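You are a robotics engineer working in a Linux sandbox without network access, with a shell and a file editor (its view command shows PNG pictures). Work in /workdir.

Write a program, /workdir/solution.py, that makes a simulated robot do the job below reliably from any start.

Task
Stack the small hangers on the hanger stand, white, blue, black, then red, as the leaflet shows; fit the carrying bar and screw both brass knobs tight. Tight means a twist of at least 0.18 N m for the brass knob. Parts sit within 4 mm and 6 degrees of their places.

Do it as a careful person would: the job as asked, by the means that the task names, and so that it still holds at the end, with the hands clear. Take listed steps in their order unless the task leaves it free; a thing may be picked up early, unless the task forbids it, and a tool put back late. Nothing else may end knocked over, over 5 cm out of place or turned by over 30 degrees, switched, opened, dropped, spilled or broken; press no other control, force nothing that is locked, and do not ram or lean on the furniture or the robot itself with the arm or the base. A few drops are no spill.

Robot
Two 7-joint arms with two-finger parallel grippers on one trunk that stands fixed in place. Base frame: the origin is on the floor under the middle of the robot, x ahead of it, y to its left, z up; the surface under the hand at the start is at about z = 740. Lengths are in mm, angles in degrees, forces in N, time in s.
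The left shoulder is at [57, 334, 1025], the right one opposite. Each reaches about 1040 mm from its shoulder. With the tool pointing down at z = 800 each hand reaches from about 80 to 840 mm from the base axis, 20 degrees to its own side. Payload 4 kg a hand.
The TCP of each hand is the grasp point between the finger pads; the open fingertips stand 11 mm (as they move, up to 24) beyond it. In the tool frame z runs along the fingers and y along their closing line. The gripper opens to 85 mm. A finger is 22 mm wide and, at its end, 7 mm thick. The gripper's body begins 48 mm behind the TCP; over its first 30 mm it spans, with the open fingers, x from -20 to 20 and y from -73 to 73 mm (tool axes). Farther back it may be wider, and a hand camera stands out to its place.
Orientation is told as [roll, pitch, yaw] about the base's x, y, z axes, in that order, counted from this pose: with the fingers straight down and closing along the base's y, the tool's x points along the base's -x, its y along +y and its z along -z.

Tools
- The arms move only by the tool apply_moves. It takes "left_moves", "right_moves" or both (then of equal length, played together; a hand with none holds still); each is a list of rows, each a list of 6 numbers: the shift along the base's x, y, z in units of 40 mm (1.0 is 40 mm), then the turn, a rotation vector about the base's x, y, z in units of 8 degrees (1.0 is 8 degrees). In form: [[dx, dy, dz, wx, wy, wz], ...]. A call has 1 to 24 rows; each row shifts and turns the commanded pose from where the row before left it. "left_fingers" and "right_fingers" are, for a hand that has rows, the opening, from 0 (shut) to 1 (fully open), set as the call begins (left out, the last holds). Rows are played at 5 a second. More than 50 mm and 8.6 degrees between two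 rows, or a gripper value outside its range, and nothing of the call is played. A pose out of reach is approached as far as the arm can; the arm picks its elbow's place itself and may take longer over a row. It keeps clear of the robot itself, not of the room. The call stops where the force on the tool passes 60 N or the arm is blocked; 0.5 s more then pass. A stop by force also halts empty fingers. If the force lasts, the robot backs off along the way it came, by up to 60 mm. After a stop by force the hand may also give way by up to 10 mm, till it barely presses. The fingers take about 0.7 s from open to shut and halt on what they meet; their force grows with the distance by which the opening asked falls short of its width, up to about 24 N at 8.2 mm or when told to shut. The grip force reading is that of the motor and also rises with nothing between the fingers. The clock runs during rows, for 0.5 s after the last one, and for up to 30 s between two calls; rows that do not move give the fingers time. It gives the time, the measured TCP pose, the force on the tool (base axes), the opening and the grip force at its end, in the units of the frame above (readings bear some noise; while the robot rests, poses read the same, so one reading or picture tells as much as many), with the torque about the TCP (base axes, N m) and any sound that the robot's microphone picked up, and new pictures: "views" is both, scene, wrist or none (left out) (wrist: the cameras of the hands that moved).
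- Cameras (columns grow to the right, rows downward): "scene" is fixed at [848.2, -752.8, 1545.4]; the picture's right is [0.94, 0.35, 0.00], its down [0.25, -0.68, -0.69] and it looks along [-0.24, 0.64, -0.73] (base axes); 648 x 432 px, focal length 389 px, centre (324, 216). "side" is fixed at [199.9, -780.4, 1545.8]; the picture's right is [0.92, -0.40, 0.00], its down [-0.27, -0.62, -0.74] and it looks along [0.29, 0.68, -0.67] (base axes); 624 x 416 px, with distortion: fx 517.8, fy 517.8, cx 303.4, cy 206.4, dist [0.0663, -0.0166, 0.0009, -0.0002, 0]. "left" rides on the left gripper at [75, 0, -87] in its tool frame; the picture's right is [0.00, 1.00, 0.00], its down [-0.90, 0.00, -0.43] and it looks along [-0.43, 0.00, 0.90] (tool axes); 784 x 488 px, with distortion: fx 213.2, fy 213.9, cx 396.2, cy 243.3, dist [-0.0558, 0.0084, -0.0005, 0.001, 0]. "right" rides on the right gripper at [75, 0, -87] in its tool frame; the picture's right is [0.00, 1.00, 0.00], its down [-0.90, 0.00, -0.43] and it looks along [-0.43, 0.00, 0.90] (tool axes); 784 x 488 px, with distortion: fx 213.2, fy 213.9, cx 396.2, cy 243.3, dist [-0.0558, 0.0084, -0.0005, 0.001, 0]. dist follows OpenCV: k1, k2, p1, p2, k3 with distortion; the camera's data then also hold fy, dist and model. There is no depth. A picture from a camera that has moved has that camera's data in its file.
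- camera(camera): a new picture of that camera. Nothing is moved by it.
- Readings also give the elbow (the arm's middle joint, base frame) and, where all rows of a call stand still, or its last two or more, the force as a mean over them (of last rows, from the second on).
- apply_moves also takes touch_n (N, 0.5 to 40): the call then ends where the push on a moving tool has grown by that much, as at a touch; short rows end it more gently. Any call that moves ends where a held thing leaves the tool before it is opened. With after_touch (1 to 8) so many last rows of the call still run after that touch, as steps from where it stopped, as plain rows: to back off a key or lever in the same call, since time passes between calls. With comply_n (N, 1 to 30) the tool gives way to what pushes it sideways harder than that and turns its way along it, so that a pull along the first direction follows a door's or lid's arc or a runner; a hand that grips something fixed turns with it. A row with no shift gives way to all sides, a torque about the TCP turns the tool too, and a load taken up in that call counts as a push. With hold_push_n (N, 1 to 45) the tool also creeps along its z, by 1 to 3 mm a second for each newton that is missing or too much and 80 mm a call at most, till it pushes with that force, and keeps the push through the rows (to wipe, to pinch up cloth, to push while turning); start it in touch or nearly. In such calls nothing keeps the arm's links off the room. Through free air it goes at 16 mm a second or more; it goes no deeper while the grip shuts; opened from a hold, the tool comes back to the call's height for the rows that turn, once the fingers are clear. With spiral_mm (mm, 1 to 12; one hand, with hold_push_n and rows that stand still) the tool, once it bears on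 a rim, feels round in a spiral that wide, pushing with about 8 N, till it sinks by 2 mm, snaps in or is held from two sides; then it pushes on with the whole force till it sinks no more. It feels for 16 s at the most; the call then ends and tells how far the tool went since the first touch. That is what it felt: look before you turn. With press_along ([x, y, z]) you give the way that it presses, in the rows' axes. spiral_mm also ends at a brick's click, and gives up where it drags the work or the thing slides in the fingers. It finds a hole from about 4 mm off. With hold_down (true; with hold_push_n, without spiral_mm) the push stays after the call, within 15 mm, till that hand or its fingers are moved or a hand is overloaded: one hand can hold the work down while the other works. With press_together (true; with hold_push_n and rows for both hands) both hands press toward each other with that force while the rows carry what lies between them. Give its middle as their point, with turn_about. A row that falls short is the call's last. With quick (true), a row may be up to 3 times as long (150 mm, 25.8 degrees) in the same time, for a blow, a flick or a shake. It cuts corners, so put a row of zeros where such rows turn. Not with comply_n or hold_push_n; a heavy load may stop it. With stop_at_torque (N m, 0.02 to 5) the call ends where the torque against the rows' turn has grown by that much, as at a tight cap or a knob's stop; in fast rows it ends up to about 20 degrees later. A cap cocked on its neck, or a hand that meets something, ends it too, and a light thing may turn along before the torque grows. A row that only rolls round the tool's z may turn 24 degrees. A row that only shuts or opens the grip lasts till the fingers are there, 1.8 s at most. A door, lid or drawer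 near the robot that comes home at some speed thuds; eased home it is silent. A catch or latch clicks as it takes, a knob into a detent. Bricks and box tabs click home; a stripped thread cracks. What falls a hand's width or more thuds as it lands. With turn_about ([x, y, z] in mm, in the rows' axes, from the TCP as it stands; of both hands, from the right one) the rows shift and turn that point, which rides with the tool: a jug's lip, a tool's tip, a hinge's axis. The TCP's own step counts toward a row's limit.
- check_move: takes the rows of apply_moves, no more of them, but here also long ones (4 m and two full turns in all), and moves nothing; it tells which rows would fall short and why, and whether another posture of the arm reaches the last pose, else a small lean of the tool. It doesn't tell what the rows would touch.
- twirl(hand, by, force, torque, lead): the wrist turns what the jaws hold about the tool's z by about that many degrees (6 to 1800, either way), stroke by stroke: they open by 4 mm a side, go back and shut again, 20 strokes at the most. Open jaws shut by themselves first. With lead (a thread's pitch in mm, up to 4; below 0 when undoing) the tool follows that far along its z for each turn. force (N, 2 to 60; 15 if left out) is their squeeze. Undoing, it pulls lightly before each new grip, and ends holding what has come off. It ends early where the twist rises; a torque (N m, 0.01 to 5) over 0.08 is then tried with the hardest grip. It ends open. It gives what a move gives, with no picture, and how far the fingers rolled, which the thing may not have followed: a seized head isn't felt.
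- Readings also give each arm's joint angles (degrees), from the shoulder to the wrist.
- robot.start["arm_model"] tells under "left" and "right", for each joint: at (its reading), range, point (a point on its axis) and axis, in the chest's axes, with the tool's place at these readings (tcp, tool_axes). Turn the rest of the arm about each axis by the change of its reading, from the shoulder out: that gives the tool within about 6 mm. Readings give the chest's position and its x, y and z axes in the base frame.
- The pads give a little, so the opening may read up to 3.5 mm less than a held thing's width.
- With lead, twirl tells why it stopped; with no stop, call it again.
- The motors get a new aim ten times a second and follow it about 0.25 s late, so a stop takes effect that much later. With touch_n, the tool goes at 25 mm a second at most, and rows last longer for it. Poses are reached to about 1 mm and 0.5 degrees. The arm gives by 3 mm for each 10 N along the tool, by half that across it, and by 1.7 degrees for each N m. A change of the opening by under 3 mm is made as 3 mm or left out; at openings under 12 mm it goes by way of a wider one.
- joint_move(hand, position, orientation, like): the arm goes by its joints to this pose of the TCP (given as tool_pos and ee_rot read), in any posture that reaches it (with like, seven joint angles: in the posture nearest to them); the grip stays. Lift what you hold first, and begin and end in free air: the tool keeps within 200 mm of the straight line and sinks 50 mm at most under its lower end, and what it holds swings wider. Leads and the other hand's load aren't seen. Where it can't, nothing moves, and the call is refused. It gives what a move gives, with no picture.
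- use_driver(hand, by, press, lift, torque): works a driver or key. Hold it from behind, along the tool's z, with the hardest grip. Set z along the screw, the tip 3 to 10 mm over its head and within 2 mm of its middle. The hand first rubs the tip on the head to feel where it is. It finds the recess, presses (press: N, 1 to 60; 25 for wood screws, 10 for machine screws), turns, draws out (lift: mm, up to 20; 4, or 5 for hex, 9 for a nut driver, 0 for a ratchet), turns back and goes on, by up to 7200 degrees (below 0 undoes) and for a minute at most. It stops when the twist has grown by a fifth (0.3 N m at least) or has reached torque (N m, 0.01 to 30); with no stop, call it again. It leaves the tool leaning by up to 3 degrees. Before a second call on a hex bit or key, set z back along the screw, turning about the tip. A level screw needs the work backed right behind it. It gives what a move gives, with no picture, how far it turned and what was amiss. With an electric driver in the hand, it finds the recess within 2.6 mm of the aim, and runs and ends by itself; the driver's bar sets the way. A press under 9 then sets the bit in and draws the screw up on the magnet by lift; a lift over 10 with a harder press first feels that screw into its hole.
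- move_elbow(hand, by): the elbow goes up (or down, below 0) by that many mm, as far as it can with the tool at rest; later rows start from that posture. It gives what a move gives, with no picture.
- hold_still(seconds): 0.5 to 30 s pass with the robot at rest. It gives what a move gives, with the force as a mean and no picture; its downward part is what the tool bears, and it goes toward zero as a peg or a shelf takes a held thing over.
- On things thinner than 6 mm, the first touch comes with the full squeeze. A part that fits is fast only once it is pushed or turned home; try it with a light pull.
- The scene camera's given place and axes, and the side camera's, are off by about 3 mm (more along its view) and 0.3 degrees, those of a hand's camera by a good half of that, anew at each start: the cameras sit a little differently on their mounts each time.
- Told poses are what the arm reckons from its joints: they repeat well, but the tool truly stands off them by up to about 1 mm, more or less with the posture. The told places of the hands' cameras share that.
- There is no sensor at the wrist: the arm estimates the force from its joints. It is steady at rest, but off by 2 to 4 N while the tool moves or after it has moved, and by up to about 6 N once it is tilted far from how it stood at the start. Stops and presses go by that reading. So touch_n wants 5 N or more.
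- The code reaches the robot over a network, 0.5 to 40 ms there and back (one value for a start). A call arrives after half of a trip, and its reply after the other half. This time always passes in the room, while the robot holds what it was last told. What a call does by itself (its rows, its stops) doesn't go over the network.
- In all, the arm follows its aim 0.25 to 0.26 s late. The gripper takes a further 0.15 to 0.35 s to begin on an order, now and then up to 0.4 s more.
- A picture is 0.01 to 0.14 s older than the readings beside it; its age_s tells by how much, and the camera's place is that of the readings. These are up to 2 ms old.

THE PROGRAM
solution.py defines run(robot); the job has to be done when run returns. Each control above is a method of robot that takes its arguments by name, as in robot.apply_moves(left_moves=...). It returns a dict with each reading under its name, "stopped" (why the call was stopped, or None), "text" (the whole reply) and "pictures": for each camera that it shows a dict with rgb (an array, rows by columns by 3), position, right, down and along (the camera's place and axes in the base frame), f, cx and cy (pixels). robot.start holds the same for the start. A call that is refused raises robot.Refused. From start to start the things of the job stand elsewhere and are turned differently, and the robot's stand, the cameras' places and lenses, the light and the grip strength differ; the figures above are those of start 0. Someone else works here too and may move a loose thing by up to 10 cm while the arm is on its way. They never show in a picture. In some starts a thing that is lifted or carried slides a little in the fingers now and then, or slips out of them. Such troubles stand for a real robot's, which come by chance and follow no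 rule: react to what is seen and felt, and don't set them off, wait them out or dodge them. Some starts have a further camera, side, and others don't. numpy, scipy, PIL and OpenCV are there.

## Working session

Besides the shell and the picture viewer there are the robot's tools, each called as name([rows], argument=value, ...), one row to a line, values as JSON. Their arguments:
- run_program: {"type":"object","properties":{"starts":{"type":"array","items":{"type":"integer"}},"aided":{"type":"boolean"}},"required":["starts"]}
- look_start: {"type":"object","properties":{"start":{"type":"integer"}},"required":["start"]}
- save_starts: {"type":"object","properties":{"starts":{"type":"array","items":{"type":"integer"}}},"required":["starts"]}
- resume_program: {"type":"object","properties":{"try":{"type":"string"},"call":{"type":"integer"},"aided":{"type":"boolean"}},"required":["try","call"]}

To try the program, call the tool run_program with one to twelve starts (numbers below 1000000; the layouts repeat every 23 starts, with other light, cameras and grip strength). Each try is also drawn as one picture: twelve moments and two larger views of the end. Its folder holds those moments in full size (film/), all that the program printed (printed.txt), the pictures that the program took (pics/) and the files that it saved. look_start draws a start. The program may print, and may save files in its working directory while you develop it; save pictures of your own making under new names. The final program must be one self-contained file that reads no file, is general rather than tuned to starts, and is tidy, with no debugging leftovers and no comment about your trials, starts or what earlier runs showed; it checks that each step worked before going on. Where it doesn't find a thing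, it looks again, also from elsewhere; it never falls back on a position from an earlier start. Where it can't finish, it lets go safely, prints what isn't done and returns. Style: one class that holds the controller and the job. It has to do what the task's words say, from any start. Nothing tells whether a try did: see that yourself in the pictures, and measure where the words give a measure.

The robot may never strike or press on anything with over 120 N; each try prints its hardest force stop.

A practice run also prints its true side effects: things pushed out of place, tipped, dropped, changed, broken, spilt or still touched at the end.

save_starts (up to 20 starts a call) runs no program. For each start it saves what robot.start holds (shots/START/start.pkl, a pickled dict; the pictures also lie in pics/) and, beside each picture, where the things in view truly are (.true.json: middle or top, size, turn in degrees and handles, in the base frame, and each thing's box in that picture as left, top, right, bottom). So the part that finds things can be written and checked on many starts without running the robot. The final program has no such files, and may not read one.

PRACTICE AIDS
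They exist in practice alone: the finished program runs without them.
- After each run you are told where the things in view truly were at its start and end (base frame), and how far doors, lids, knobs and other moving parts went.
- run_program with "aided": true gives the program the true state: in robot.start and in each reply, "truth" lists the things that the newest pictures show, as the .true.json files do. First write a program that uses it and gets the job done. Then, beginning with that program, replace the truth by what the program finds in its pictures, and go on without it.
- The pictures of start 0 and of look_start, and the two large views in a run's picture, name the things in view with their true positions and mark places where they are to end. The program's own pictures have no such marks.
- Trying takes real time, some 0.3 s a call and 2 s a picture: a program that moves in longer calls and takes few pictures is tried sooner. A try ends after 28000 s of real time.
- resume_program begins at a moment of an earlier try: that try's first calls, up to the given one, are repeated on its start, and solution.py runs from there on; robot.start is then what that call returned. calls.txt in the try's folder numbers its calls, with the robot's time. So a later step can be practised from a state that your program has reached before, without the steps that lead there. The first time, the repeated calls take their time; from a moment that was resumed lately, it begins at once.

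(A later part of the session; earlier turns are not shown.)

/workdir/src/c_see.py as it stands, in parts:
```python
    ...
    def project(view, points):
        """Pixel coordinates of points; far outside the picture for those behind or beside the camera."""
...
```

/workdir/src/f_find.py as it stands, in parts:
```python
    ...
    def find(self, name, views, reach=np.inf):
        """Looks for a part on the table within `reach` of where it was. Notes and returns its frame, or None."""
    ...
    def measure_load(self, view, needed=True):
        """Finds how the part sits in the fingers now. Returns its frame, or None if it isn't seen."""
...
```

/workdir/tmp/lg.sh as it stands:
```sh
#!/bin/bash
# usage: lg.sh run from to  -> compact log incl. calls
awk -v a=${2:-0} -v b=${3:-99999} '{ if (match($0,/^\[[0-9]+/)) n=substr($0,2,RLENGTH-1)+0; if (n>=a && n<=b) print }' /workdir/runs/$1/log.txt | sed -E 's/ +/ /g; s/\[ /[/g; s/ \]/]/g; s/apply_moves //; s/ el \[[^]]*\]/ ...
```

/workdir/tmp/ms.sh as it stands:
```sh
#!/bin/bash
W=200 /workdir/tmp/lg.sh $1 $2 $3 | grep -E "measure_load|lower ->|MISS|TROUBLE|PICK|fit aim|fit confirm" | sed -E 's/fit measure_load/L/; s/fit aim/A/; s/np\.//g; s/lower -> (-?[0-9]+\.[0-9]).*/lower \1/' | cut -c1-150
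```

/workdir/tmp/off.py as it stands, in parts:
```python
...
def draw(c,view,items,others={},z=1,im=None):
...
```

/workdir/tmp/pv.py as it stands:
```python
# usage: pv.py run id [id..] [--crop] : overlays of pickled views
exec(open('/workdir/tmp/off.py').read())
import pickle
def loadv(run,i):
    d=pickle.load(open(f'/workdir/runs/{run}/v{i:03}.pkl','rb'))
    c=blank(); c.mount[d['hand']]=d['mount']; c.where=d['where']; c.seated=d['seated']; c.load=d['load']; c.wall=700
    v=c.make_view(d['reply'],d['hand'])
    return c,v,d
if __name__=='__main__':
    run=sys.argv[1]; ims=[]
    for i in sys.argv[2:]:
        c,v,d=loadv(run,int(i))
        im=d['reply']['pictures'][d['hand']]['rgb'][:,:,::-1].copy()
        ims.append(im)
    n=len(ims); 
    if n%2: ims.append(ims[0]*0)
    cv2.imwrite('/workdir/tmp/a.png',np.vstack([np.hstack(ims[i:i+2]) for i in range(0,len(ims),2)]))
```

```bash
cd /workdir; for s in 1 4 13 14 17 18 15; do echo "== $s"; grep "TROUBLE\|PICK\|SLIDE\|RELAY\|MISS\|DROPPED" runs/025_start$s/log.txt | sed -E "s/ +/ /g; s/np\.//g; s/the commanded pose is now the measured one//; s/'//g; s/\[ /[/g; s/ \]/]/g" | awk '/MISS/{m++; if(m>3) next} !/MISS/{if(m>3) print "   ("m" misses)"; m=0} {print}' | cut -c1-170; done
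```

```text
== 1
[14 t24] PICK white left [0. -13. 25.5 0. 0. 0.]
[36 t69] PICK blue left [0. -13. 25.5 0. 0. 0.]
[59 t110] PICK black right [50. -13. 25.5 0. 0. 0.]
[86 t161] PICK red right [0. -13. 25.5 0. 0. 0.]
[94 t175] TROUBLE the right arm stopped: stopped in row 7 (right hand): the held thing left the tool;  [install, fetch, pick, pick, lift_off, move]
[119 t219] PICK red right [4.1 -13. 27.1 0. 10. 0.]
[141 t264] PICK bar left [8. 2. 30. -5. 20. 0.]
[147 t275] PICK bar left [8. 2. 30. -5. 20. 0.]
[149 t278] PICK bar left [8. 2. 30. -5. 20. 0.]
[171 t315] PICK first knob right [0. 0. 27. 0. 0. 0.]
[198 t356] MISS [-0.8 -0.3 13.4 -0.1 0.4 -0.] [False] next [1. 0. 0. 0. 0. 0.]
[201 t360] MISS [0.5 -0.9 13.1 -0.3 -0.1 -0.] [False] next [0.5 1. 0. 0. 0. 0.]
[204 t364] MISS [0.1 0.5 13.1 -0.1 0.3 -0.] [False] next [1.5 0.5 0. 0. 0. 0.]
   (16 misses)
[258 t436] DROPPED at [1.4 0.1 -8.2]
[280 t905] TROUBLE the first knob is not seen in its place [install, mount_knob, tighten, confirm]
[306 t951] RELAY first knob
[306 t951] PICK first knob left [6.1 0. 29. 0. 15. 0.]
[324 t983] PICK first knob left [0. 0. 27. 0. 0. 0.]
[330 t992] TROUBLE the fingers did not close on the first knob [install, fetch, pick, pick]
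[357 t1040] PICK first knob right [0. 0. 27. 0. 0. 0.]
[372 t1065] MISS [-0.1 -0.9 13.1 -0.1 -0. 0.1] [False] next [0. 0.5 0. 0. 0. 0.]
[375 t1069] MISS [-0.2 0.1 13. -0.3 0.2 0.2] [False] next [1.5 0. 0. 0. 0. 0.]
[378 t1073] MISS [1.6 0.2 13. 0.2 -0. 0.2] [False] next [-1.5 0.5 0. 0. 0. 0.]
   (18 misses)
[445 t1160] TROUBLE the first knob does not go on its stud [install, mount_knob, start_knob, start_knob]
== 4
[15 t26] PICK white right [0. -13. 25.5 0. 0. 0.]
[27 t50] TROUBLE the right arm stopped: stopped in row 5 (right hand): the held thing left the tool;  [install, mount_flat, thread_on, aim, travel, follow, move]
[52 t94] PICK white right [0. -13. 25.5 0. 0. 0.]
[75 t143] PICK blue left [0. -13. 25.5 0. 0. 180.]
[101 t187] PICK black left [-4.1 -13. 27.1 0. -10. 0.]
[125 t232] PICK red right [0. -13. 25.5 0. 0. 0.]
[150 t280] PICK bar right [-61. 2. 30.1 -5. -28. 0.]
[163 t304] TROUBLE the right arm stopped: stopped in row 7 (right hand): the held thing left the tool;  [install, mount_flat, thread_on, aim, travel, follow, move]
[189 t350] PICK bar left [-58. -2. 30. 5. -20. 0.]
[193 t359] PICK bar left [-58. -2. 30. 5. -20. 0.]
[215 t396] MISS [-0. -0.1 17.8 0.3 -0.4 -0.4] [False_, False_] next [1.5 0. 0. 0. 0. 0.]
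[224 t411] MISS [1.5 0.2 17.6 -0. -0.4 0.1] [False_, False_] next [-1.5 0. 0. 0. 0. 0.]
[236 t429] TROUBLE the bar is not seen in its place [install, mount_flat, confirm]
[284 t521] TROUBLE cannot find: bar [survey]
== 13
[15 t27] PICK white left [4.1 -13. 27.1 0. 10. 0.]
[39 t79] PICK blue left [0. -13. 25.5 0. 0. 180.]
[64 t126] PICK black left [0. -13. 25.5 0. 0. 180.]
[75 t147] TROUBLE the left arm stopped: stopped in row 8 (left hand): the held thing left the tool;  [install, mount_flat, thread_on, aim, travel, follow, move]
[99 t189] PICK black left [25. -13. 25.5 0. 0. 180.]
[122 t237] PICK red right [4.1 -13. 27.1 0. 10. 0.]
[134 t260] TROUBLE the right arm stopped: stopped in row 4 (right hand): the held thing left the tool;  [install, mount_flat, thread_on, aim, travel, follow, move]
[159 t305] PICK red right [0. -13. 25.5 0. 0. 0.]
[162 t314] PICK red right [0. -13. 25.5 0. 0. 0.]
[184 t353] PICK bar right [-61. 2. 30.1 -5. -28. 0.]
[209 t395] PICK first knob right [0. 0. 27. 0. 0. 0.]
[226 t424] DROPPED at [0.4 -0.3 -8.6]
[241 t670] PICK second knob left [0. 0. 27. 0. 0. 0.]
[254 t694] TROUBLE the left arm stopped: stopped in row 6 (left hand): the held thing left the tool;  [install, mount_knob, start_knob, start_knob, find_stud, find_stud, 
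[282 t743] RELAY second knob
[282 t743] PICK second knob left [-6.1 0. 29. 0. -15. 0.]
[299 t772] PICK second knob left [0. 0. 27. 0. 0. 0.]
[317 t802] MISS [0.4 0.3 11.1 0. -0.4 -0.] [False] next [-1. 0. 0. 0. 0. 0.]
[320 t806] MISS [-1.1 0.4 10.9 0. 0.1 -0.] [False] next [0. -1. 0. 0. 0. 0.]
[323 t810] MISS [-0.1 -0.6 10.8 0. 0.1 -0.] [False] next [1.5 0. 0. 0. 0. 0.]
   (18 misses)
[384 t890] TROUBLE the second knob does not go on its stud [install, mount_knob, start_knob, start_knob]
== 14
[16 t27] PICK white right [-20.9 -13. 27.1 0. -10. 180.]
[40 t78] PICK blue left [0. -13. 25.5 0. 0. 0.]
[66 t126] PICK black left [0. -13. 25.5 0. 0. 180.]
[90 t171] PICK red right [0. -13. 25.5 0. 0. 0.]
[115 t218] PICK bar left [-8. -2. 30. 5. -20. 0.]
[142 t263] MISS [-0.2 -0.2 27.6 -0.1 -0.1 -0.1] [False_, False_] next [1.5 0. 0. 0. 0. 0.]
[151 t278] MISS [1.2 -0.2 28.2 0.3 -0. 0.1] [False_, False_] next [-1.5 0.5 0. 0. 0. 0.]
[160 t292] MISS [-2.5 0.5 27.9 0. -0.2 -0.3] [False_, False_] next [0. 1.5 0. 0. 0. 0.]
   (5 misses)
[183 t328] TROUBLE the bar does not go over the posts [install, mount_flat]
[224 t404] PICK bar right [-8. 0. 27.8 0. -20. 0.]
[249 t447] PICK first knob right [0. 0. 27. 0. 0. 0.]
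[265 t473] DROPPED at [-0.1 0.2 -8.2]
[278 t681] PICK second knob left [0. 0. 27. 0. 0. 0.]
[300 t721] DROPPED at [0.1 -0.6 -7.]
== 17
[16 t28] PICK white right [4.1 -13. 27.1 0. 10. 0.]
[39 t77] PICK blue left [-4.1 -13. 27.1 0. 10. 180.]
[63 t125] PICK black right [0. -13. 25.5 0. 0. 0.]
[90 t176] PICK red right [0. -13. 25.5 0. 0. 180.]
[116 t223] SLIDE bar left [850.5 38.2 777.8 0. -40. -60.] [-86. 122.9 0.]
[130 t252] PICK bar left [8. 2. 30. -5. 20. 0.]
[145 t281] TROUBLE the bar is not seen in the hand [install, mount_flat, thread_on, aim, measure_load]
[176 t334] PICK bar right [-29.1 0. 27.1 0. -10. 0.]
[202 t379] PICK first knob left [0. 0. 27. 0. 0. 0.]
[220 t409] DROPPED at [-0.4 0.8 -7.4]
[233 t628] RELAY second knob
[233 t628] PICK second knob left [0. 0. 27. 0. 0. 0.]
[249 t653] PICK second knob right [0. 0. 27. 0. 0. 0.]
[269 t686] DROPPED at [0.2 0.4 -7.6]
== 18
[17 t29] PICK white right [20.9 -13. 27.1 0. -10. 0.]
[40 t78] PICK blue left [0. -13. 25.5 0. 0. 0.]
[65 t126] PICK black left [-4.1 -13. 27.1 0. 10. 180.]
[76 t145] TROUBLE the left arm stopped: stopped in row 4 (left hand): the held thing left the tool;  [install, mount_flat, thread_on, aim, travel, follow, move]
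[102 t189] PICK black left [-25. -13. 25.5 0. 0. 180.]
[127 t238] PICK red right [0. -13. 25.5 0. 0. 0.]
[152 t284] PICK bar right [-33. 2. 30. -5. -20. -0.]
[175 t324] RELAY first knob
[175 t324] PICK first knob right [6.1 0. 29. 0. 15. 0.]
[194 t354] PICK first knob left [0. 0. 27. 0. 0. 0.]
[213 t388] DROPPED at [-0.4 -0.7 -7.7]
[226 t607] PICK second knob right [0. 0. 27. 0. 0. 0.]
[246 t642] DROPPED at [-0.1 -0.1 -7.9]
== 15
[15 t25] SLIDE stand left [457.6 -3.7 832. 0. 0. -285.] [-32.9 12. 0.]
[24 t49] SLIDE stand right [675.2 2.7 833.8 0. -15. -270.] [-2.6 -14.8 0.]
[36 t74] PICK white right [0. -13. 25.5 0. 0. 0.]
[62 t121] PICK blue left [0. -13. 25.5 0. 0. 180.]
[69 t134] PICK blue left [0. -13. 25.5 0. 0. 180.]
[90 t168] PICK black left [0. -13. 25.5 0. 0. 180.]
[110 t205] PICK red right [0. -13. 25.5 0. 0. 180.]
[135 t254] PICK bar left [-61. -2. 30.1 5. -28. -0.]
[146 t274] TROUBLE the left arm stopped: stopped in row 7 (left hand): the held thing left the tool;  [install, fetch, pick, pick, lift_off, move]
[172 t321] PICK bar left [-36. -2. 30.1 5. -28. -0.]
[205 t383] PICK first knob right [0. 0. 27. 0. 0. 0.]
[224 t417] DROPPED at [0.8 -0.5 -7.9]
[237 t634] PICK second knob left [0. 0. 27. 0. 0. 0.]
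[255 t666] DROPPED at [0.3 0.3 -7.6]
```

```bash
cd /workdir; W=200 tmp/lg.sh 025_start1 171 282 | grep -E " fit (measure|find_stud|in_seat)|TEXT|DROPPED|lower ->" | sed -E "s/np\.//g; s/fit //; s/first knob//; s/, 'strokes.*//" | grep -v "lower" | cut -c1-150 | head -30; W=200 tmp/lg.sh 025_start1 172 200 | grep "\. right" | cut -c1-130 | awk 'NR%3==0'
```

```text
[185 t336] measure_load  [47] [571.4 -385.7 785.5 -0.2 0.3 119.9] d [0.1 -0. 0.8 -0. 0. 0.] n50 sh0.97 err [0.4 -0.6 0.5] 0.0 tilt 0
[189 t342] measure_load  [48] [631.2 -10.6 876. -0.1 0.1 177.4] d [0.1 0. -0. -0. 0. 0.] n41 sh0.78 err [1.1 0.4 -0.] 0.0 tilt 0
[189 t342] find_stud stud [48] [675.8 -11.1 848. 0. -0. 177.6] d [-4.3 -0.8 -0. 0. -0. -0.] n13 sh0.51 err [4.9 0.2 -0.]
[191 t345] measure_load  [49] [611.5 -9. 897.8 -0.1 0.1 177.4] d [0.1 0. -0.1 -0. 0. 0.] n40 sh0.77 err [0.5 0. -0.2] 0.0 tilt 0
[193 t348] measure_load  [50] [672.5 -11.2 873.4 0.1 -0.1 178.4] d [0.1 0. 0.1 -0. 0. 0.] n41 sh0.79 err [0.6 -0.2 0.4] 0.0 tilt 1
[195 t351] measure_load  [51] [632.5 -10.6 875.5 -0. -0. 178.1] d [0.1 0. -0.2 -0. 0. 0.] n44 sh0.83 err [0.5 0.4 -0.5] 0.0 tilt 1
[195 t351] find_stud stud [51] [676.5 -11.4 848. 0. -0. 178.] d [-3.7 -0.7 -0. 0. -0. 0.] n17 sh0.67 err [5.6 -0.1 -0.]
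[219 t383] measure_load  [52] [632.8 -9.2 877.7 -0.2 -0.1 178.5] d [0.1 -0. 0.8 0. 0.1 0.] n43 sh0.82 err [0.9 0.8 0.7] 0.0 tilt 8
[219 t383] find_stud stud [52] [676.3 -10.6 848. 0. -0. 178.] d [-3.5 -1.4 -0. 0. -0. 0.] n16 sh0.62 err [5.4 0.7 -0.]
[243 t414] measure_load  [53] [632.5 -10.8 876. 0.2 -0.1 178.] d [0.1 -0. 0.5 0. 0. 0.] n39 sh0.75 err [0.6 0.2 -0.] 0.0 tilt 10
[243 t414] find_stud stud [53] [676.4 -11.2 848. 0. -0. 178.] d [-3.6 -0.8 -0. 0. -0. -0.] n14 sh0.56 err [5.5 0.1 -0.]
[258 t436] DROPPED at [1.4 0.1 -8.2]
[261 t480] TEXT {'stopped': 'it turns too hard, or the strokes slip, at about 0.12 N m', 'time': 480.4, 'fingers rolled': 310.0
[263 t540] TEXT {'stopped': None, 'time': 540.5, 'fingers rolled': 720.0
[265 t600] TEXT {'stopped': None, 'time': 600.5, 'fingers rolled': 720.0
[267 t661] TEXT {'stopped': None, 'time': 660.8, 'fingers rolled': 720.0
[269 t720] TEXT {'stopped': None, 'time': 720.4, 'fingers rolled': 720.0
[271 t780] TEXT {'stopped': None, 'time': 780.1, 'fingers rolled': 720.0
[273 t840] TEXT {'stopped': None, 'time': 840.1, 'fingers rolled': 720.0
[275 t900] TEXT {'stopped': None, 'time': 899.8, 'fingers rolled': 720.0
[277 t902] in_seat  [54] [670.2 -9.8 851.1 0. 0. 178.] d [2.6 -2. 3.1 0. 0. 0.] n13 sh0.22 err [126.2 -92.8 111.1] 0.0 tilt 0
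[278 t903] in_seat  [55] [670.2 -9.9 851.1 0. 0. 178.] d [2.6 -1.9 3.1 0. 0. 0.] n13 sh0.22 err [126.2 -92.9 111.1] 0.0 tilt 0
[280 t905] in_seat  [56] [673.3 -10.8 847.7 0. -0. 177.] d [-0.1 -0.4 -0.3 0. -0. 0.] n4 sh0.07 err [129.3 -93.8 107.7] 0.0 tilt 0
[179 t327] . right 1 [571.5 -385.1 811.9 0.1 -0.1 119.8] F [1. 1. 0.5] Tz 0.13 gap 44.1 0.0 q7 -38.3 -55 
[182 t331] . right 8 [570.5 -384.9 766.8 -0.2 0.3 119.9] F [0.9 0.8 1.] Tz 0.1 gap 44.1 0.0 q7 -36.8 -55 
[185 t336] . right 1 [571.1 -385.3 811.6 -0.2 0.3 119.9] F [1.1 0.8 -0.1] Tz -0.01 gap 27.6 20.9 q7 -38.3 -55 
[188 t342] . right 7 [630.9 -10.3 902.6 -0.1 0. 177.5] F [1. 1.7 1.] Tz 0.07 gap 27.6 20.4 q7 -28.8 -32 
[191 t345] . right 1 [611.3 -9. 924. -0.1 0. 177.4] F [0.7 1. -0.4] Tz 0.03 gap 27.6 20.6 q7 -29.7 -33 
[194 t350] . right 5 [632.4 -10.6 901.4 0.1 -0.3 178.1] F [1.4 1.4 0.2] Tz 0.03 gap 27.6 20.7 q7 -28.4 -31 
[197 t354] . right 2 [677.1 -11.1 890.1 0.1 -0.2 178.1] F [0.5 0.9 0.3] Tz 0.04 gap 27.6 20.5 q7 -27.5 -30 
[200 t358] . right 2 [675.4 -10.9 891.1 -0.1 0.2 178.] F [1.2 1.7 -0.3] Tz 0.04 gap 27.6 20.7 q7 -27.5 -30 
```

```bash
cd /workdir; tmp/ms.sh 025_start4 193 237 | cut -c1-140; echo; tmp/ms.sh 025_start14 115 183 | cut -c1-140 | head -32; echo; tmp/ms.sh 025_start17 130 150
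```

```text
[193 t359] PICK bar left [-58. -2. 30. 5. -20. 0.]
[198 t367] lower -0.2
[201 t372] L bar [47] [790.4 59.1 784.3 0.2 -0.4 -90.5] d [-1.1 -0.4 0.8 0.1 -0.7 0.] n105 sh0.64 err [-0.7 17.2 0.3] -0.5 tilt 180
[203 t376] L bar [48] [722.6 34.7 938.6 0.2 0.5 -85.3] d [4.7 -0.1 0.5 -0.1 0.5 0.1] n91 sh0.60 err [-1.4 11.7 0.6] -0.3 tilt 180
[206 t381] L bar [49] [631.2 46.8 869. 0.2 0.3 -84.9] d [-13.5 0.9 -4.5 0.3 0.4 1.1] n89 sh0.49 err [-2.8 24.7 -2.] 0.1 tilt 178
[206 t381] A stand [49] [631.9 32.1 740.1 -0. 0. -85.7] d [1.7 0. 0.1 -0. 0. -0.] n25 sh0.77 err [-0.2 -0.9 0.1] 0.3 tilt 0
[206 t381] A stand [48, 49] [631.2 33.3 738.8 -0. -0. -85.5] d [0.4 -0.5 -1.2 -0. -0. 0.2] n151 sh0.71 err [-0.8 0.5 -1.2] 0.5 tilt 0
[209 t387] lower 0.4
[210 t387] L bar [50] [631.1 38.5 851.6 0.4 -0.7 -85.3] d [-5.1 0.2 -1.2 0.1 -0.3 0.6] n90 sh0.46 err [-2.9 30.5 -6.4] 0.7 tilt 176
[213 t392] L bar [51] [722.5 24.8 943. -0.1 -1. -85.7] d [13.5 -0.2 5.6 0. -1. -0.5] n82 sh0.52 err [-1.5 16.9 -1.] 0.3 tilt 177
[215 t396] L bar [52] [630.9 43.2 871.9 0. -2.4 -85.6] d [-10.4 0.1 -1.3 0.1 -2. 0.2] n99 sh0.53 err [-3.1 27.4 -2.1] 0.4 tilt 177
[215 t396] A stand [52] [631.7 32.3 740. -0. -0. -85.8] d [1.2 0.3 -0. -0. -0. -0.2] n28 sh0.80 err [-0.4 -0.7 -0.] 0.2 tilt 0
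[215 t396] A stand [51, 52] [631.3 33.5 739. -0. 0. -85.7] d [-0. -0. -1. -0. 0. -0.] n156 sh0.68 err [-0.8 0.6 -1.] 0.3 tilt 0
[215 t396] MISS [-0. -0.1 17.8 0.3 -0.4 -0.4] [False_, False_] next [1.5 0. 0. 0. 0. 0.]
[218 t402] lower 0.2
[219 t402] L bar [53] [631. 37.1 851. 0. -1.3 -85.2] d [-5.6 -0. -0.9 0. -0.6 0.3] n98 sh0.48 err [-3. 33.2 -7.] 0.8 tilt 176
[222 t407] L bar [54] [721.3 26. 942.3 -0. -0.7 -86.2] d [12.3 -0. 3.8 0. -0.4 -0.4] n80 sh0.50 err [-1.7 22.1 -1.7] -0.2 tilt 176
[224 t411] L bar [55] [631.5 40.8 871. -0.1 -0.2 -85.6] d [-7. 0.1 -1.6 0. -0.2 0.1] n109 sh0.60 err [-2.5 28.8 -4.] 0.4 tilt 177
[224 t411] A stand [55] [631.1 33.8 739.9 -0. -0. -85.9] d [0.2 -0.7 -0.1 -0. -0. -0.] n19 sh0.77 err [-1. 0.8 -0.1] 0.1 tilt 0
[224 t411] A stand [54, 55] [631.3 33.9 738.6 -0. 0. -85.7] d [0.1 -0.5 -1.4 -0. 0. 0.2] n155 sh0.77 err [-0.7 1. -1.4] 0.3 tilt 0
[224 t411] MISS [1.5 0.2 17.6 -0. -0.4 0.1] [False_, False_] next [-1.5 0. 0. 0. 0. 0.]
[227 t416] lower 0.6
[228 t417] L bar [56] [630.7 38.1 852.1 -0. -0.6 -85.4] d [-4. 0. -0.6 0.1 0. 0.2] n105 sh0.53 err [-3.3 32.1 -5.9] 0.6 tilt 176
[229 t420] lower -0.1
[236 t429] TROUBLE the bar is not seen in its place ['install', 'mount_flat', 'confirm']

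[115 t218] PICK bar left [-8. -2. 30. 5. -20. 0.]
[125 t237] lower -0.4
[128 t241] L bar [34] [769.3 109.9 783.9 -0.1 -0. -87.2] d [0.8 -0.5 0.3 -0. -0.1 0.2] n164 sh0.97 err [-0.7 4.9 -0.1] -0.2 tilt 0
[131 t245] L bar [35] [667.2 82.6 935.7 0.3 2.6 -94.7] d [-5.2 0.2 -2.1 0.5 2.6 1.8] n125 sh0.78 err [0.1 10.3 1.7] 0.3 tilt 5
[133 t249] L bar [36] [576.1 87. 872.9 0. 0.5 -96.3] d [0.9 0. 0.4 0.1 0.4 0.2] n121 sh0.75 err [0.1 8.9 0.9] 0.7 tilt 4
[133 t249] A stand [36] [576. 88.2 739.9 -0. -0. -96.2] d [-0.5 -0.3 -0.1 -0. -0. 0.1] n23 sh0.96 err [-0.2 0.1 -0.1] -0.2 tilt 0
[133 t249] A stand [35, 36] [576.2 87.7 739.5 -0. -0. -96.3] d [0. -0. -0.5 -0. -0. 0.] n151 sh0.82 err [0. -0.3 -0.5] -0.3 tilt 0
[136 t254] lower 10.5
[137 t255] L bar [37] [575.8 87.3 862.9 -0.1 0.2 -96.3] d [0.7 -0.1 0.3 0. 0.3 0.1] n117 sh0.74 err [-0.2 8.3 0.9] 0.7 tilt 4
[140 t260] L bar [38] [674.2 140.5 935.1 0.1 2.2 -96.2] d [-6. 0.3 -2.7 -0. 2.2 0.1] n125 sh0.79 err [1.2 13.3 1.1] -0.2 tilt 5
[142 t263] L bar [39] [577.1 87.4 873.9 0.2 0.6 -96.5] d [0.8 -0. 0.4 0.1 0.5 0.2] n119 sh0.77 err [1.1 13.3 1.9] 0.5 tilt 4
[142 t263] A stand [39] [575.7 88.1 739.7 -0. -0. -96.5] d [0.3 -1.9 -0.3 -0. -0. 0.] n21 sh0.96 err [-0.4 -0.1 -0.3] -0.5 tilt 0
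[142 t263] A stand [38, 39] [577.8 88.2 739.9 0. 0. -96.6] d [-0.1 0.2 -0.1 0. 0. -0.] n99 sh0.57 err [1.6 0. -0.1] -0.6 tilt 0
[142 t263] MISS [-0.2 -0.2 27.6 -0.1 -0.1 -0.1] [False_, False_] next [1.5 0. 0. 0. 0. 0.]
[145 t268] lower 11.1
[146 t269] L bar [40] [577.6 86.1 863.6 -0.4 0.1 -96.5] d [0.9 -0.1 0.4 -0. 0. 0.1] n112 sh0.72 err [0.6 12.1 1.6] 0.5 tilt 4
[149 t273] L bar [41] [675.9 132. 938.1 0.3 -1.1 -96.7] d [1.3 0. 0.2 -0.1 -1.2 -0.3] n125 sh0.79 err [0.9 11.2 2.1] 0.3 tilt 4
[151 t278] L bar [42] [577.1 89.6 871.8 -0. 0.8 -96.5] d [-1.8 0.1 -0.9 0. 0.8 0.2] n119 sh0.76 err [1.1 12.5 1.8] 0.5 tilt 4
[151 t278] A stand [42] [576.1 88. 739.7 -0. -0. -96.5] d [0.1 -1.4 -0.3 -0. -0. -0.] n23 sh0.95 err [-0.1 -0.1 -0.3] -0.5 tilt 0
[151 t278] A stand [41, 42] [576.7 87.5 738.4 -0. -0. -96.3] d [0.6 -0.8 -1.6 -0. -0. 0.2] n151 sh0.71 err [0.6 -0.5 -1.6] -0.3 tilt 0
[151 t278] MISS [1.2 -0.2 28.2 0.3 -0. 0.1] [False_, False_] next [-1.5 0.5 0. 0. 0. 0.]
[154 t282] lower 10.9
[155 t283] L bar [43] [577.2 88.7 863.6 0. 0.2 -96.4] d [1.2 -0.2 0.7 -0. 0.5 0.2] n113 sh0.73 err [0.2 11.7 1.6] 0.6 tilt 4
[158 t288] L bar [44] [675. 137.9 936.3 0.1 2.7 -95.9] d [-4.4 0.3 -1.9 -0. 2.5 -0.1] n121 sh0.79 err [0.9 14.6 2.3] 0.1 tilt 6
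[160 t292] L bar [45] [577.5 87. 872.3 0.2 0.2 -96.3] d [-0.1 0.1 -0.1 0. 0.1 0.1] n117 sh0.77 err [1.5 15. 1.3] -0.3 tilt 4
[160 t292] A stand [45] [575.9 87.9 739.7 -0. -0. -96.3] d [-0.4 -0.9 -0.3 -0. -0. 0.] n22 sh0.95 err [-0.3 -0.2 -0.3] -0.3 tilt 0
[160 t292] A stand [44, 45] [576.3 87.2 738.9 -0. -0. -96.2] d [0.3 -0.3 -1.1 -0. -0. 0.1] n140 sh0.69 err [0.2 -0.8 -1.1] -0.2 tilt 0
[160 t292] MISS [-2.5 0.5 27.9 0. -0.2 -0.3] [False_, False_] next [0. 1.5 0. 0. 0. 0.]
[163 t297] lower 10.6
[164 t297] L bar [46] [578. 86.1 863.1 -0.2 -0.3 -96.2] d [1. -0. 0.4 0. -0.3 0.1] n111 sh0.73 err [1. 14.1 1.1] 0.8 tilt 4
[167 t302] L bar [47] [674.5 133.2 937.4 0.1 -0.3 -96.4] d [-0.2 0. -0.4 -0.1 -0.2 -0.2] n119 sh0.78 err [1.5 15.2 0.4] -0.4 tilt 4
[169 t306] L bar [48] [577.3 88.3 873.1 -0. 0. -96.3] d [-0. 0.1 -0.1 0. 0. 0.] n120 sh0.79 err [1.3 14.3 1.1] -0.3 tilt 4

[130 t252] PICK bar left [8. 2. 30. -5. 20. 0.]
[139 t270] lower 0.1
[142 t275] L bar [36] [785.7 139. 784.7 -0.1 -0.9 86.5] d [-0.1 0.2 0.1 -0.2 -0.9 0.8] n88 sh0.49 err [0.7 14.9 0.7] -0.5 tilt 2
[145 t281] L bar [37] [583.5 120.6 939.4 0.5 0.3 84.5] d [-4.6 0.5 1.8 0.3 0.4 -1.1] n38 sh0.20 err [-1.5 6.6 11.4] -4.5 tilt 28
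[145 t281] TROUBLE the bar is not seen in the hand ['install', 'mount_flat', 'thread_on', 'aim', 'measure_load']
[148 t285] L bar [38] [501.8 135. 779.5 -0.1 -1.6 85.9] d [14.8 -0.9 -5.6 -0.1 -2. 0.5] n67 sh0.42 err [1.8 27.8 -0.5] -2.1 tilt 17
[150 t289] lower 0.4
```

```bash
cd /workdir; cat tmp/k2.py; python3 tmp/k2.py 025_start4:46 025_start4:47 025_start4:49 025_start14:33 025_start14:34 025_start14:36 025_start17:35 025_start17:36
```

```text
import sys; A=sys.argv; __name__='x'
exec(open('/workdir/tmp/pv.py').read())
ims=[]
for run,i in [a.split(':') for a in A[1:]]:
    c,v,d=loadv(run,int(i)); name,held=d['load']
    f=c.measure_load(v,False)
    raw=cv2.resize(d['reply']['pictures'][d['hand']]['rgb'][:,:,::-1].copy(),None,fx=2,fy=2,interpolation=cv2.INTER_CUBIC)
    im=draw(c,v,{name:f},{},2,raw)
    ims.append(im[:800,600:1000])
cv2.imwrite('/workdir/tmp/a.png',np.hstack(ims))Traceback (most recent call last):
  File "/workdir/tmp/k2.py", line 5, in <module>
    c,v,d=loadv(run,int(i)); name,held=d['load']
                             ^^^^^^^^^
TypeError: cannot unpack non-iterable NoneType object
```

View /workdir/tmp/a.png

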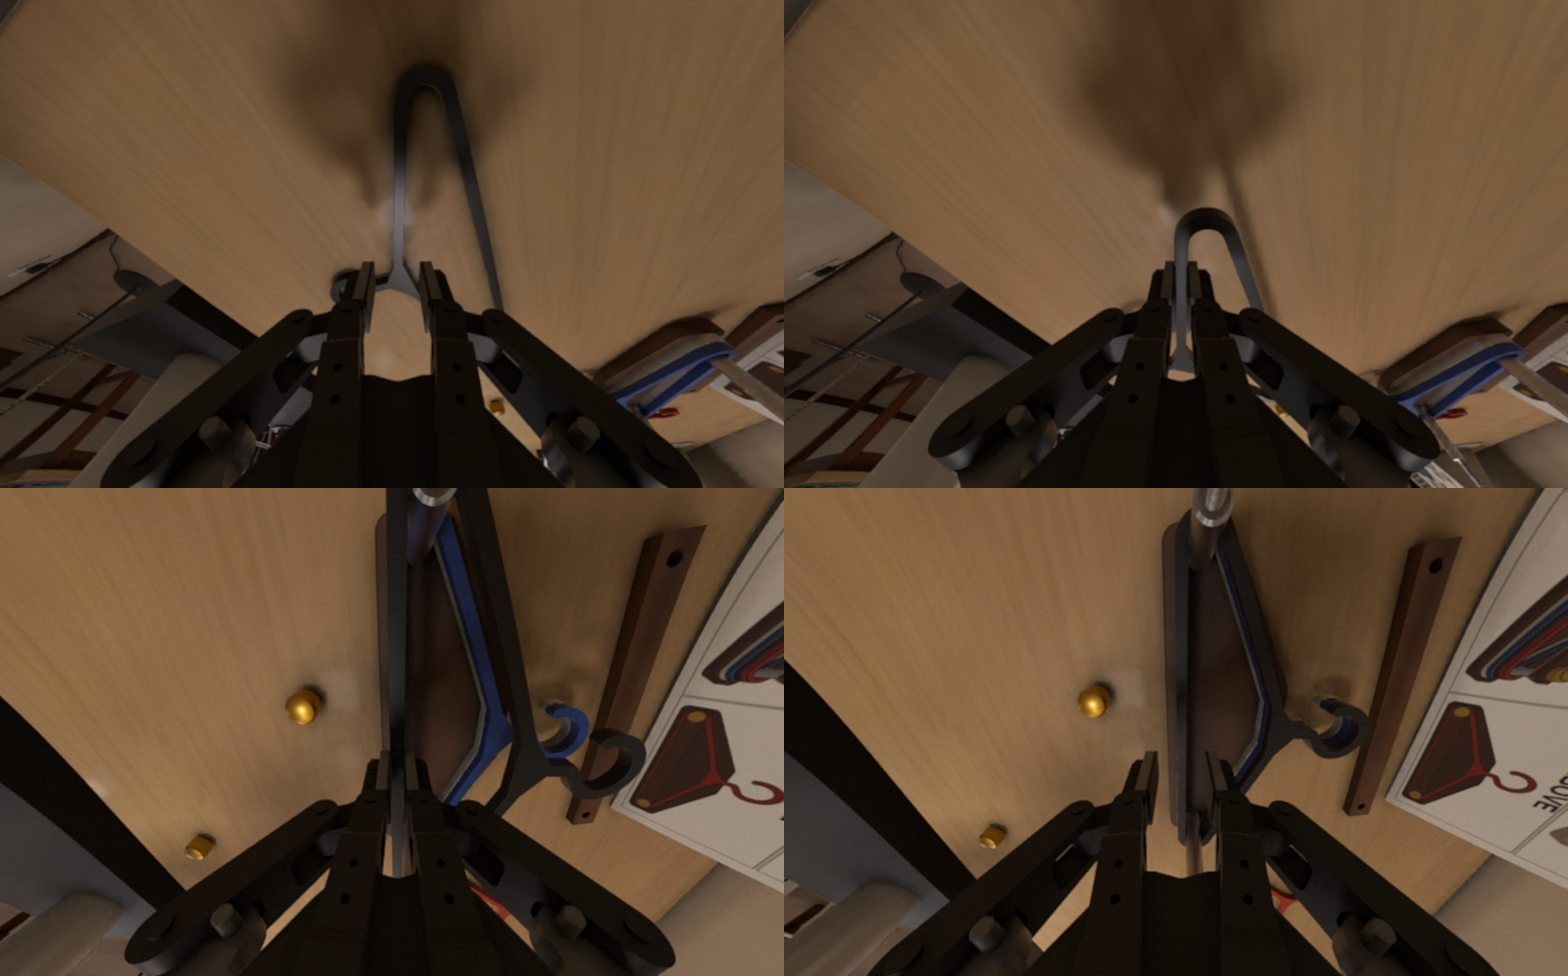

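```bash
cd /workdir; cat tmp/k3.py | head -30; cat > tmp/k2.py <<'E'
import sys; A=sys.argv; __name__='x'
exec(open('/workdir/tmp/pv.py').read())
ims=[]
for run,i in [a.split(':') for a in A[1:]]:
    c,v,d=loadv(run,int(i))
    if d['load']: name=d['load'][0]; f=c.measure_load(v,False); f=v['tool']@c.load[1]
    else: name='bar'; f=c.find('bar',[v],130)
    raw=d['reply']['pictures'][d['hand']]['rgb'][:,:,::-1]
    raw=np.uint8(255*(raw/255.)**.6)
    raw=cv2.resize(raw,None,fx=2,fy=2,interpolation=cv2.INTER_CUBIC)
    im=draw(c,v,{name:f},{},2,raw)
    ims.append(im[:860,670:910])
cv2.imwrite('/workdir/tmp/a.png',np.hstack(ims))
E
python3 tmp/k2.py 025_start4:46 025_start4:47 025_start4:49 025_start14:33 025_start14:34 025_start14:36 025_start17:35 025_start17:36
```

```text
import sys; A=sys.argv; __name__='x'
exec(open('/workdir/tmp/pv.py').read())
import re,os
def terr(c,T,name,f):
    kind=c.kind(name); nm={'hanger':'small hanger','knob':'brass knob','bar':'carrying bar','stand':'hanger stand'}[kind]
    p=c.place(f,{'hanger':(0,60.5,5),'knob':(0,0,11),'bar':(0,0,6),'stand':(0,28,60)}[kind]); T=[t for t in T if t['name']==nm]
    if not T: return None
    t=min(T,key=lambda t:np.linalg.norm(p-t['centre']))
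    return np.r_[(p-t['centre'])@c.frame(yaw=c.heading(f))[:3,:3],0 if kind=='knob' else (c.heading(f)-t['yaw']+90)%180-90,c.lean(f)-t['tilt']]
def evalu(runs,want,verbose=True):
  E=[]
  for run in runs:
    load=None; out=[]
    for line in open(f'/workdir/runs/{run}/log.txt'):
        if 'PICK' in line: load=None
        m=re.search(r'fit measure_load (.*) \[(\d+)\]',line)
        if m and Caddy.kind(m[1])==want:
            c,v,d=loadv(run,int(m[2]))
            if load: c.load=load
            R=[]; fit=c.fit; c.fit=lambda *a,**k:(R.append(fit(*a,**k)),R[-1])[1]
            t=time.time(); f=c.measure_load(v,False); load=c.load; e=terr(c,d['reply']['truth'],m[1],f)
            if e is None: continue
            E.append(np.r_[e,R[-1][2],time.time()-t]); out.append(f"{m[2]}:{e[0]:.1f},{e[1]:.1f},{e[2]:.1f}|{R[-1][2]:.2f}")
    if verbose: print(run,*out)
  E=np.array(E); print('mean',E.mean(0),'\nsd',E.std(0),'\nmax',np.abs(E).max(0),'min share',E[:,5].min())
if len(A)>1: evalu(A[2:],A[1])
```

View /workdir/tmp/a.png

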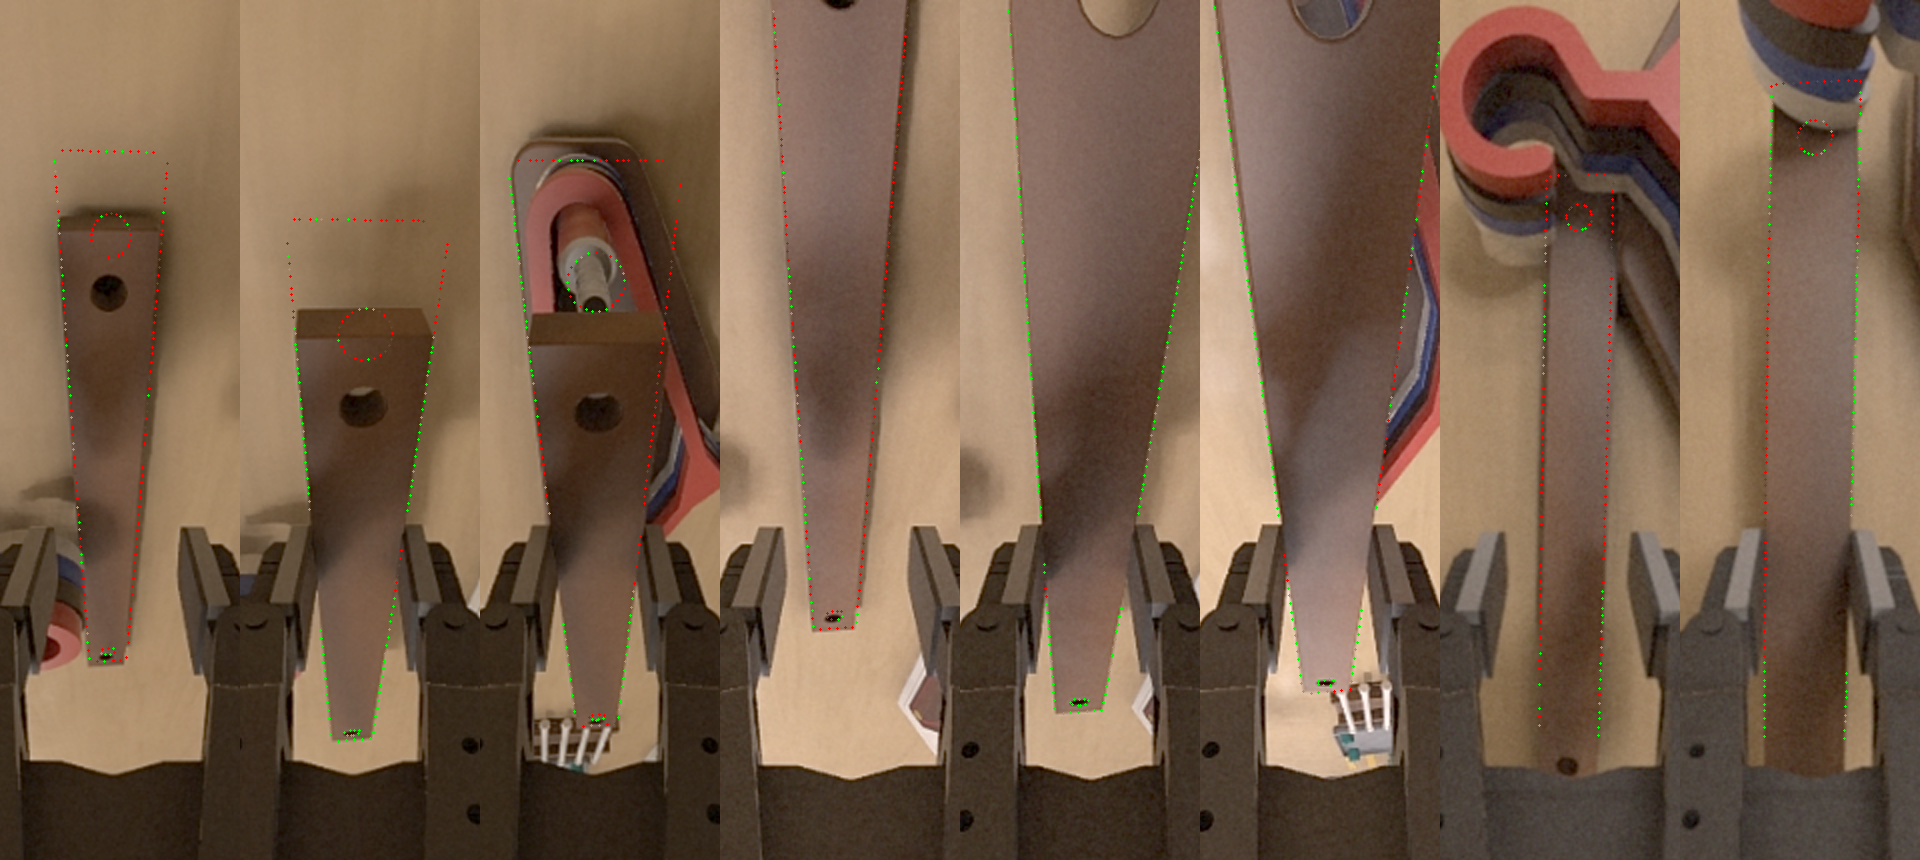

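```bash
cd /workdir; cat > tmp/s1.py <<'E'
import sys; A=sys.argv; __name__='x'
exec(open('/workdir/tmp/pv.py').read())
import re
ims=[]
for f in sorted(glob.glob('runs/02[1-9]_*/log.txt')):
    run=f.split('/')[1]; n=0
    for l in open(f):
        m=re.search(r'fit find_stud stud \[(\d+)\] \[([^\]]*)\].* sh([\d.]+) err \[([^\]]*)\]',l)
        if m and (n<1 or float(m[3])<.7 and n<2):
            n+=1
            c,v,d=loadv(run,int(m[1])); p=np.array(m[2].split(),float); e=np.array(m[4].split(),float)
            u=c.project(v,p[:3]-e+(0,0,13)).round().astype(int)
            raw=d['reply']['pictures'][d['hand']]['rgb'][:,:,::-1]
            im=cv2.resize(np.uint8(255*(raw[u[1]-30:u[1]+30,u[0]-24:u[0]+24]/255.)**.7),None,fx=4,fy=4,interpolation=cv2.INTER_CUBIC)
            a=np.radians(np.arange(0,360,30))
            for q in c.project(v,p[:3]+np.c_[3*np.cos(a),3*np.sin(a),13+0*a]): cv2.circle(im,tuple(np.int32((q-u+(24.5,30.5))*4)),1,(0,255,0),-1)
            cv2.putText(im,f'{run[1:3]}s{run[9:]} {m[3]} {np.hypot(*e[:2]):.1f}',(2,14),0,.5,(255,255,255)); ims.append(im)
ims=ims[:30]; ims+=[ims[0]*0]*(-len(ims)%10)
cv2.imwrite('tmp/a.png',np.vstack([np.hstack(ims[i:i+10]) for i in range(0,len(ims),10)]))
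E
python3 tmp/s1.py
```

```text
(no output)
```

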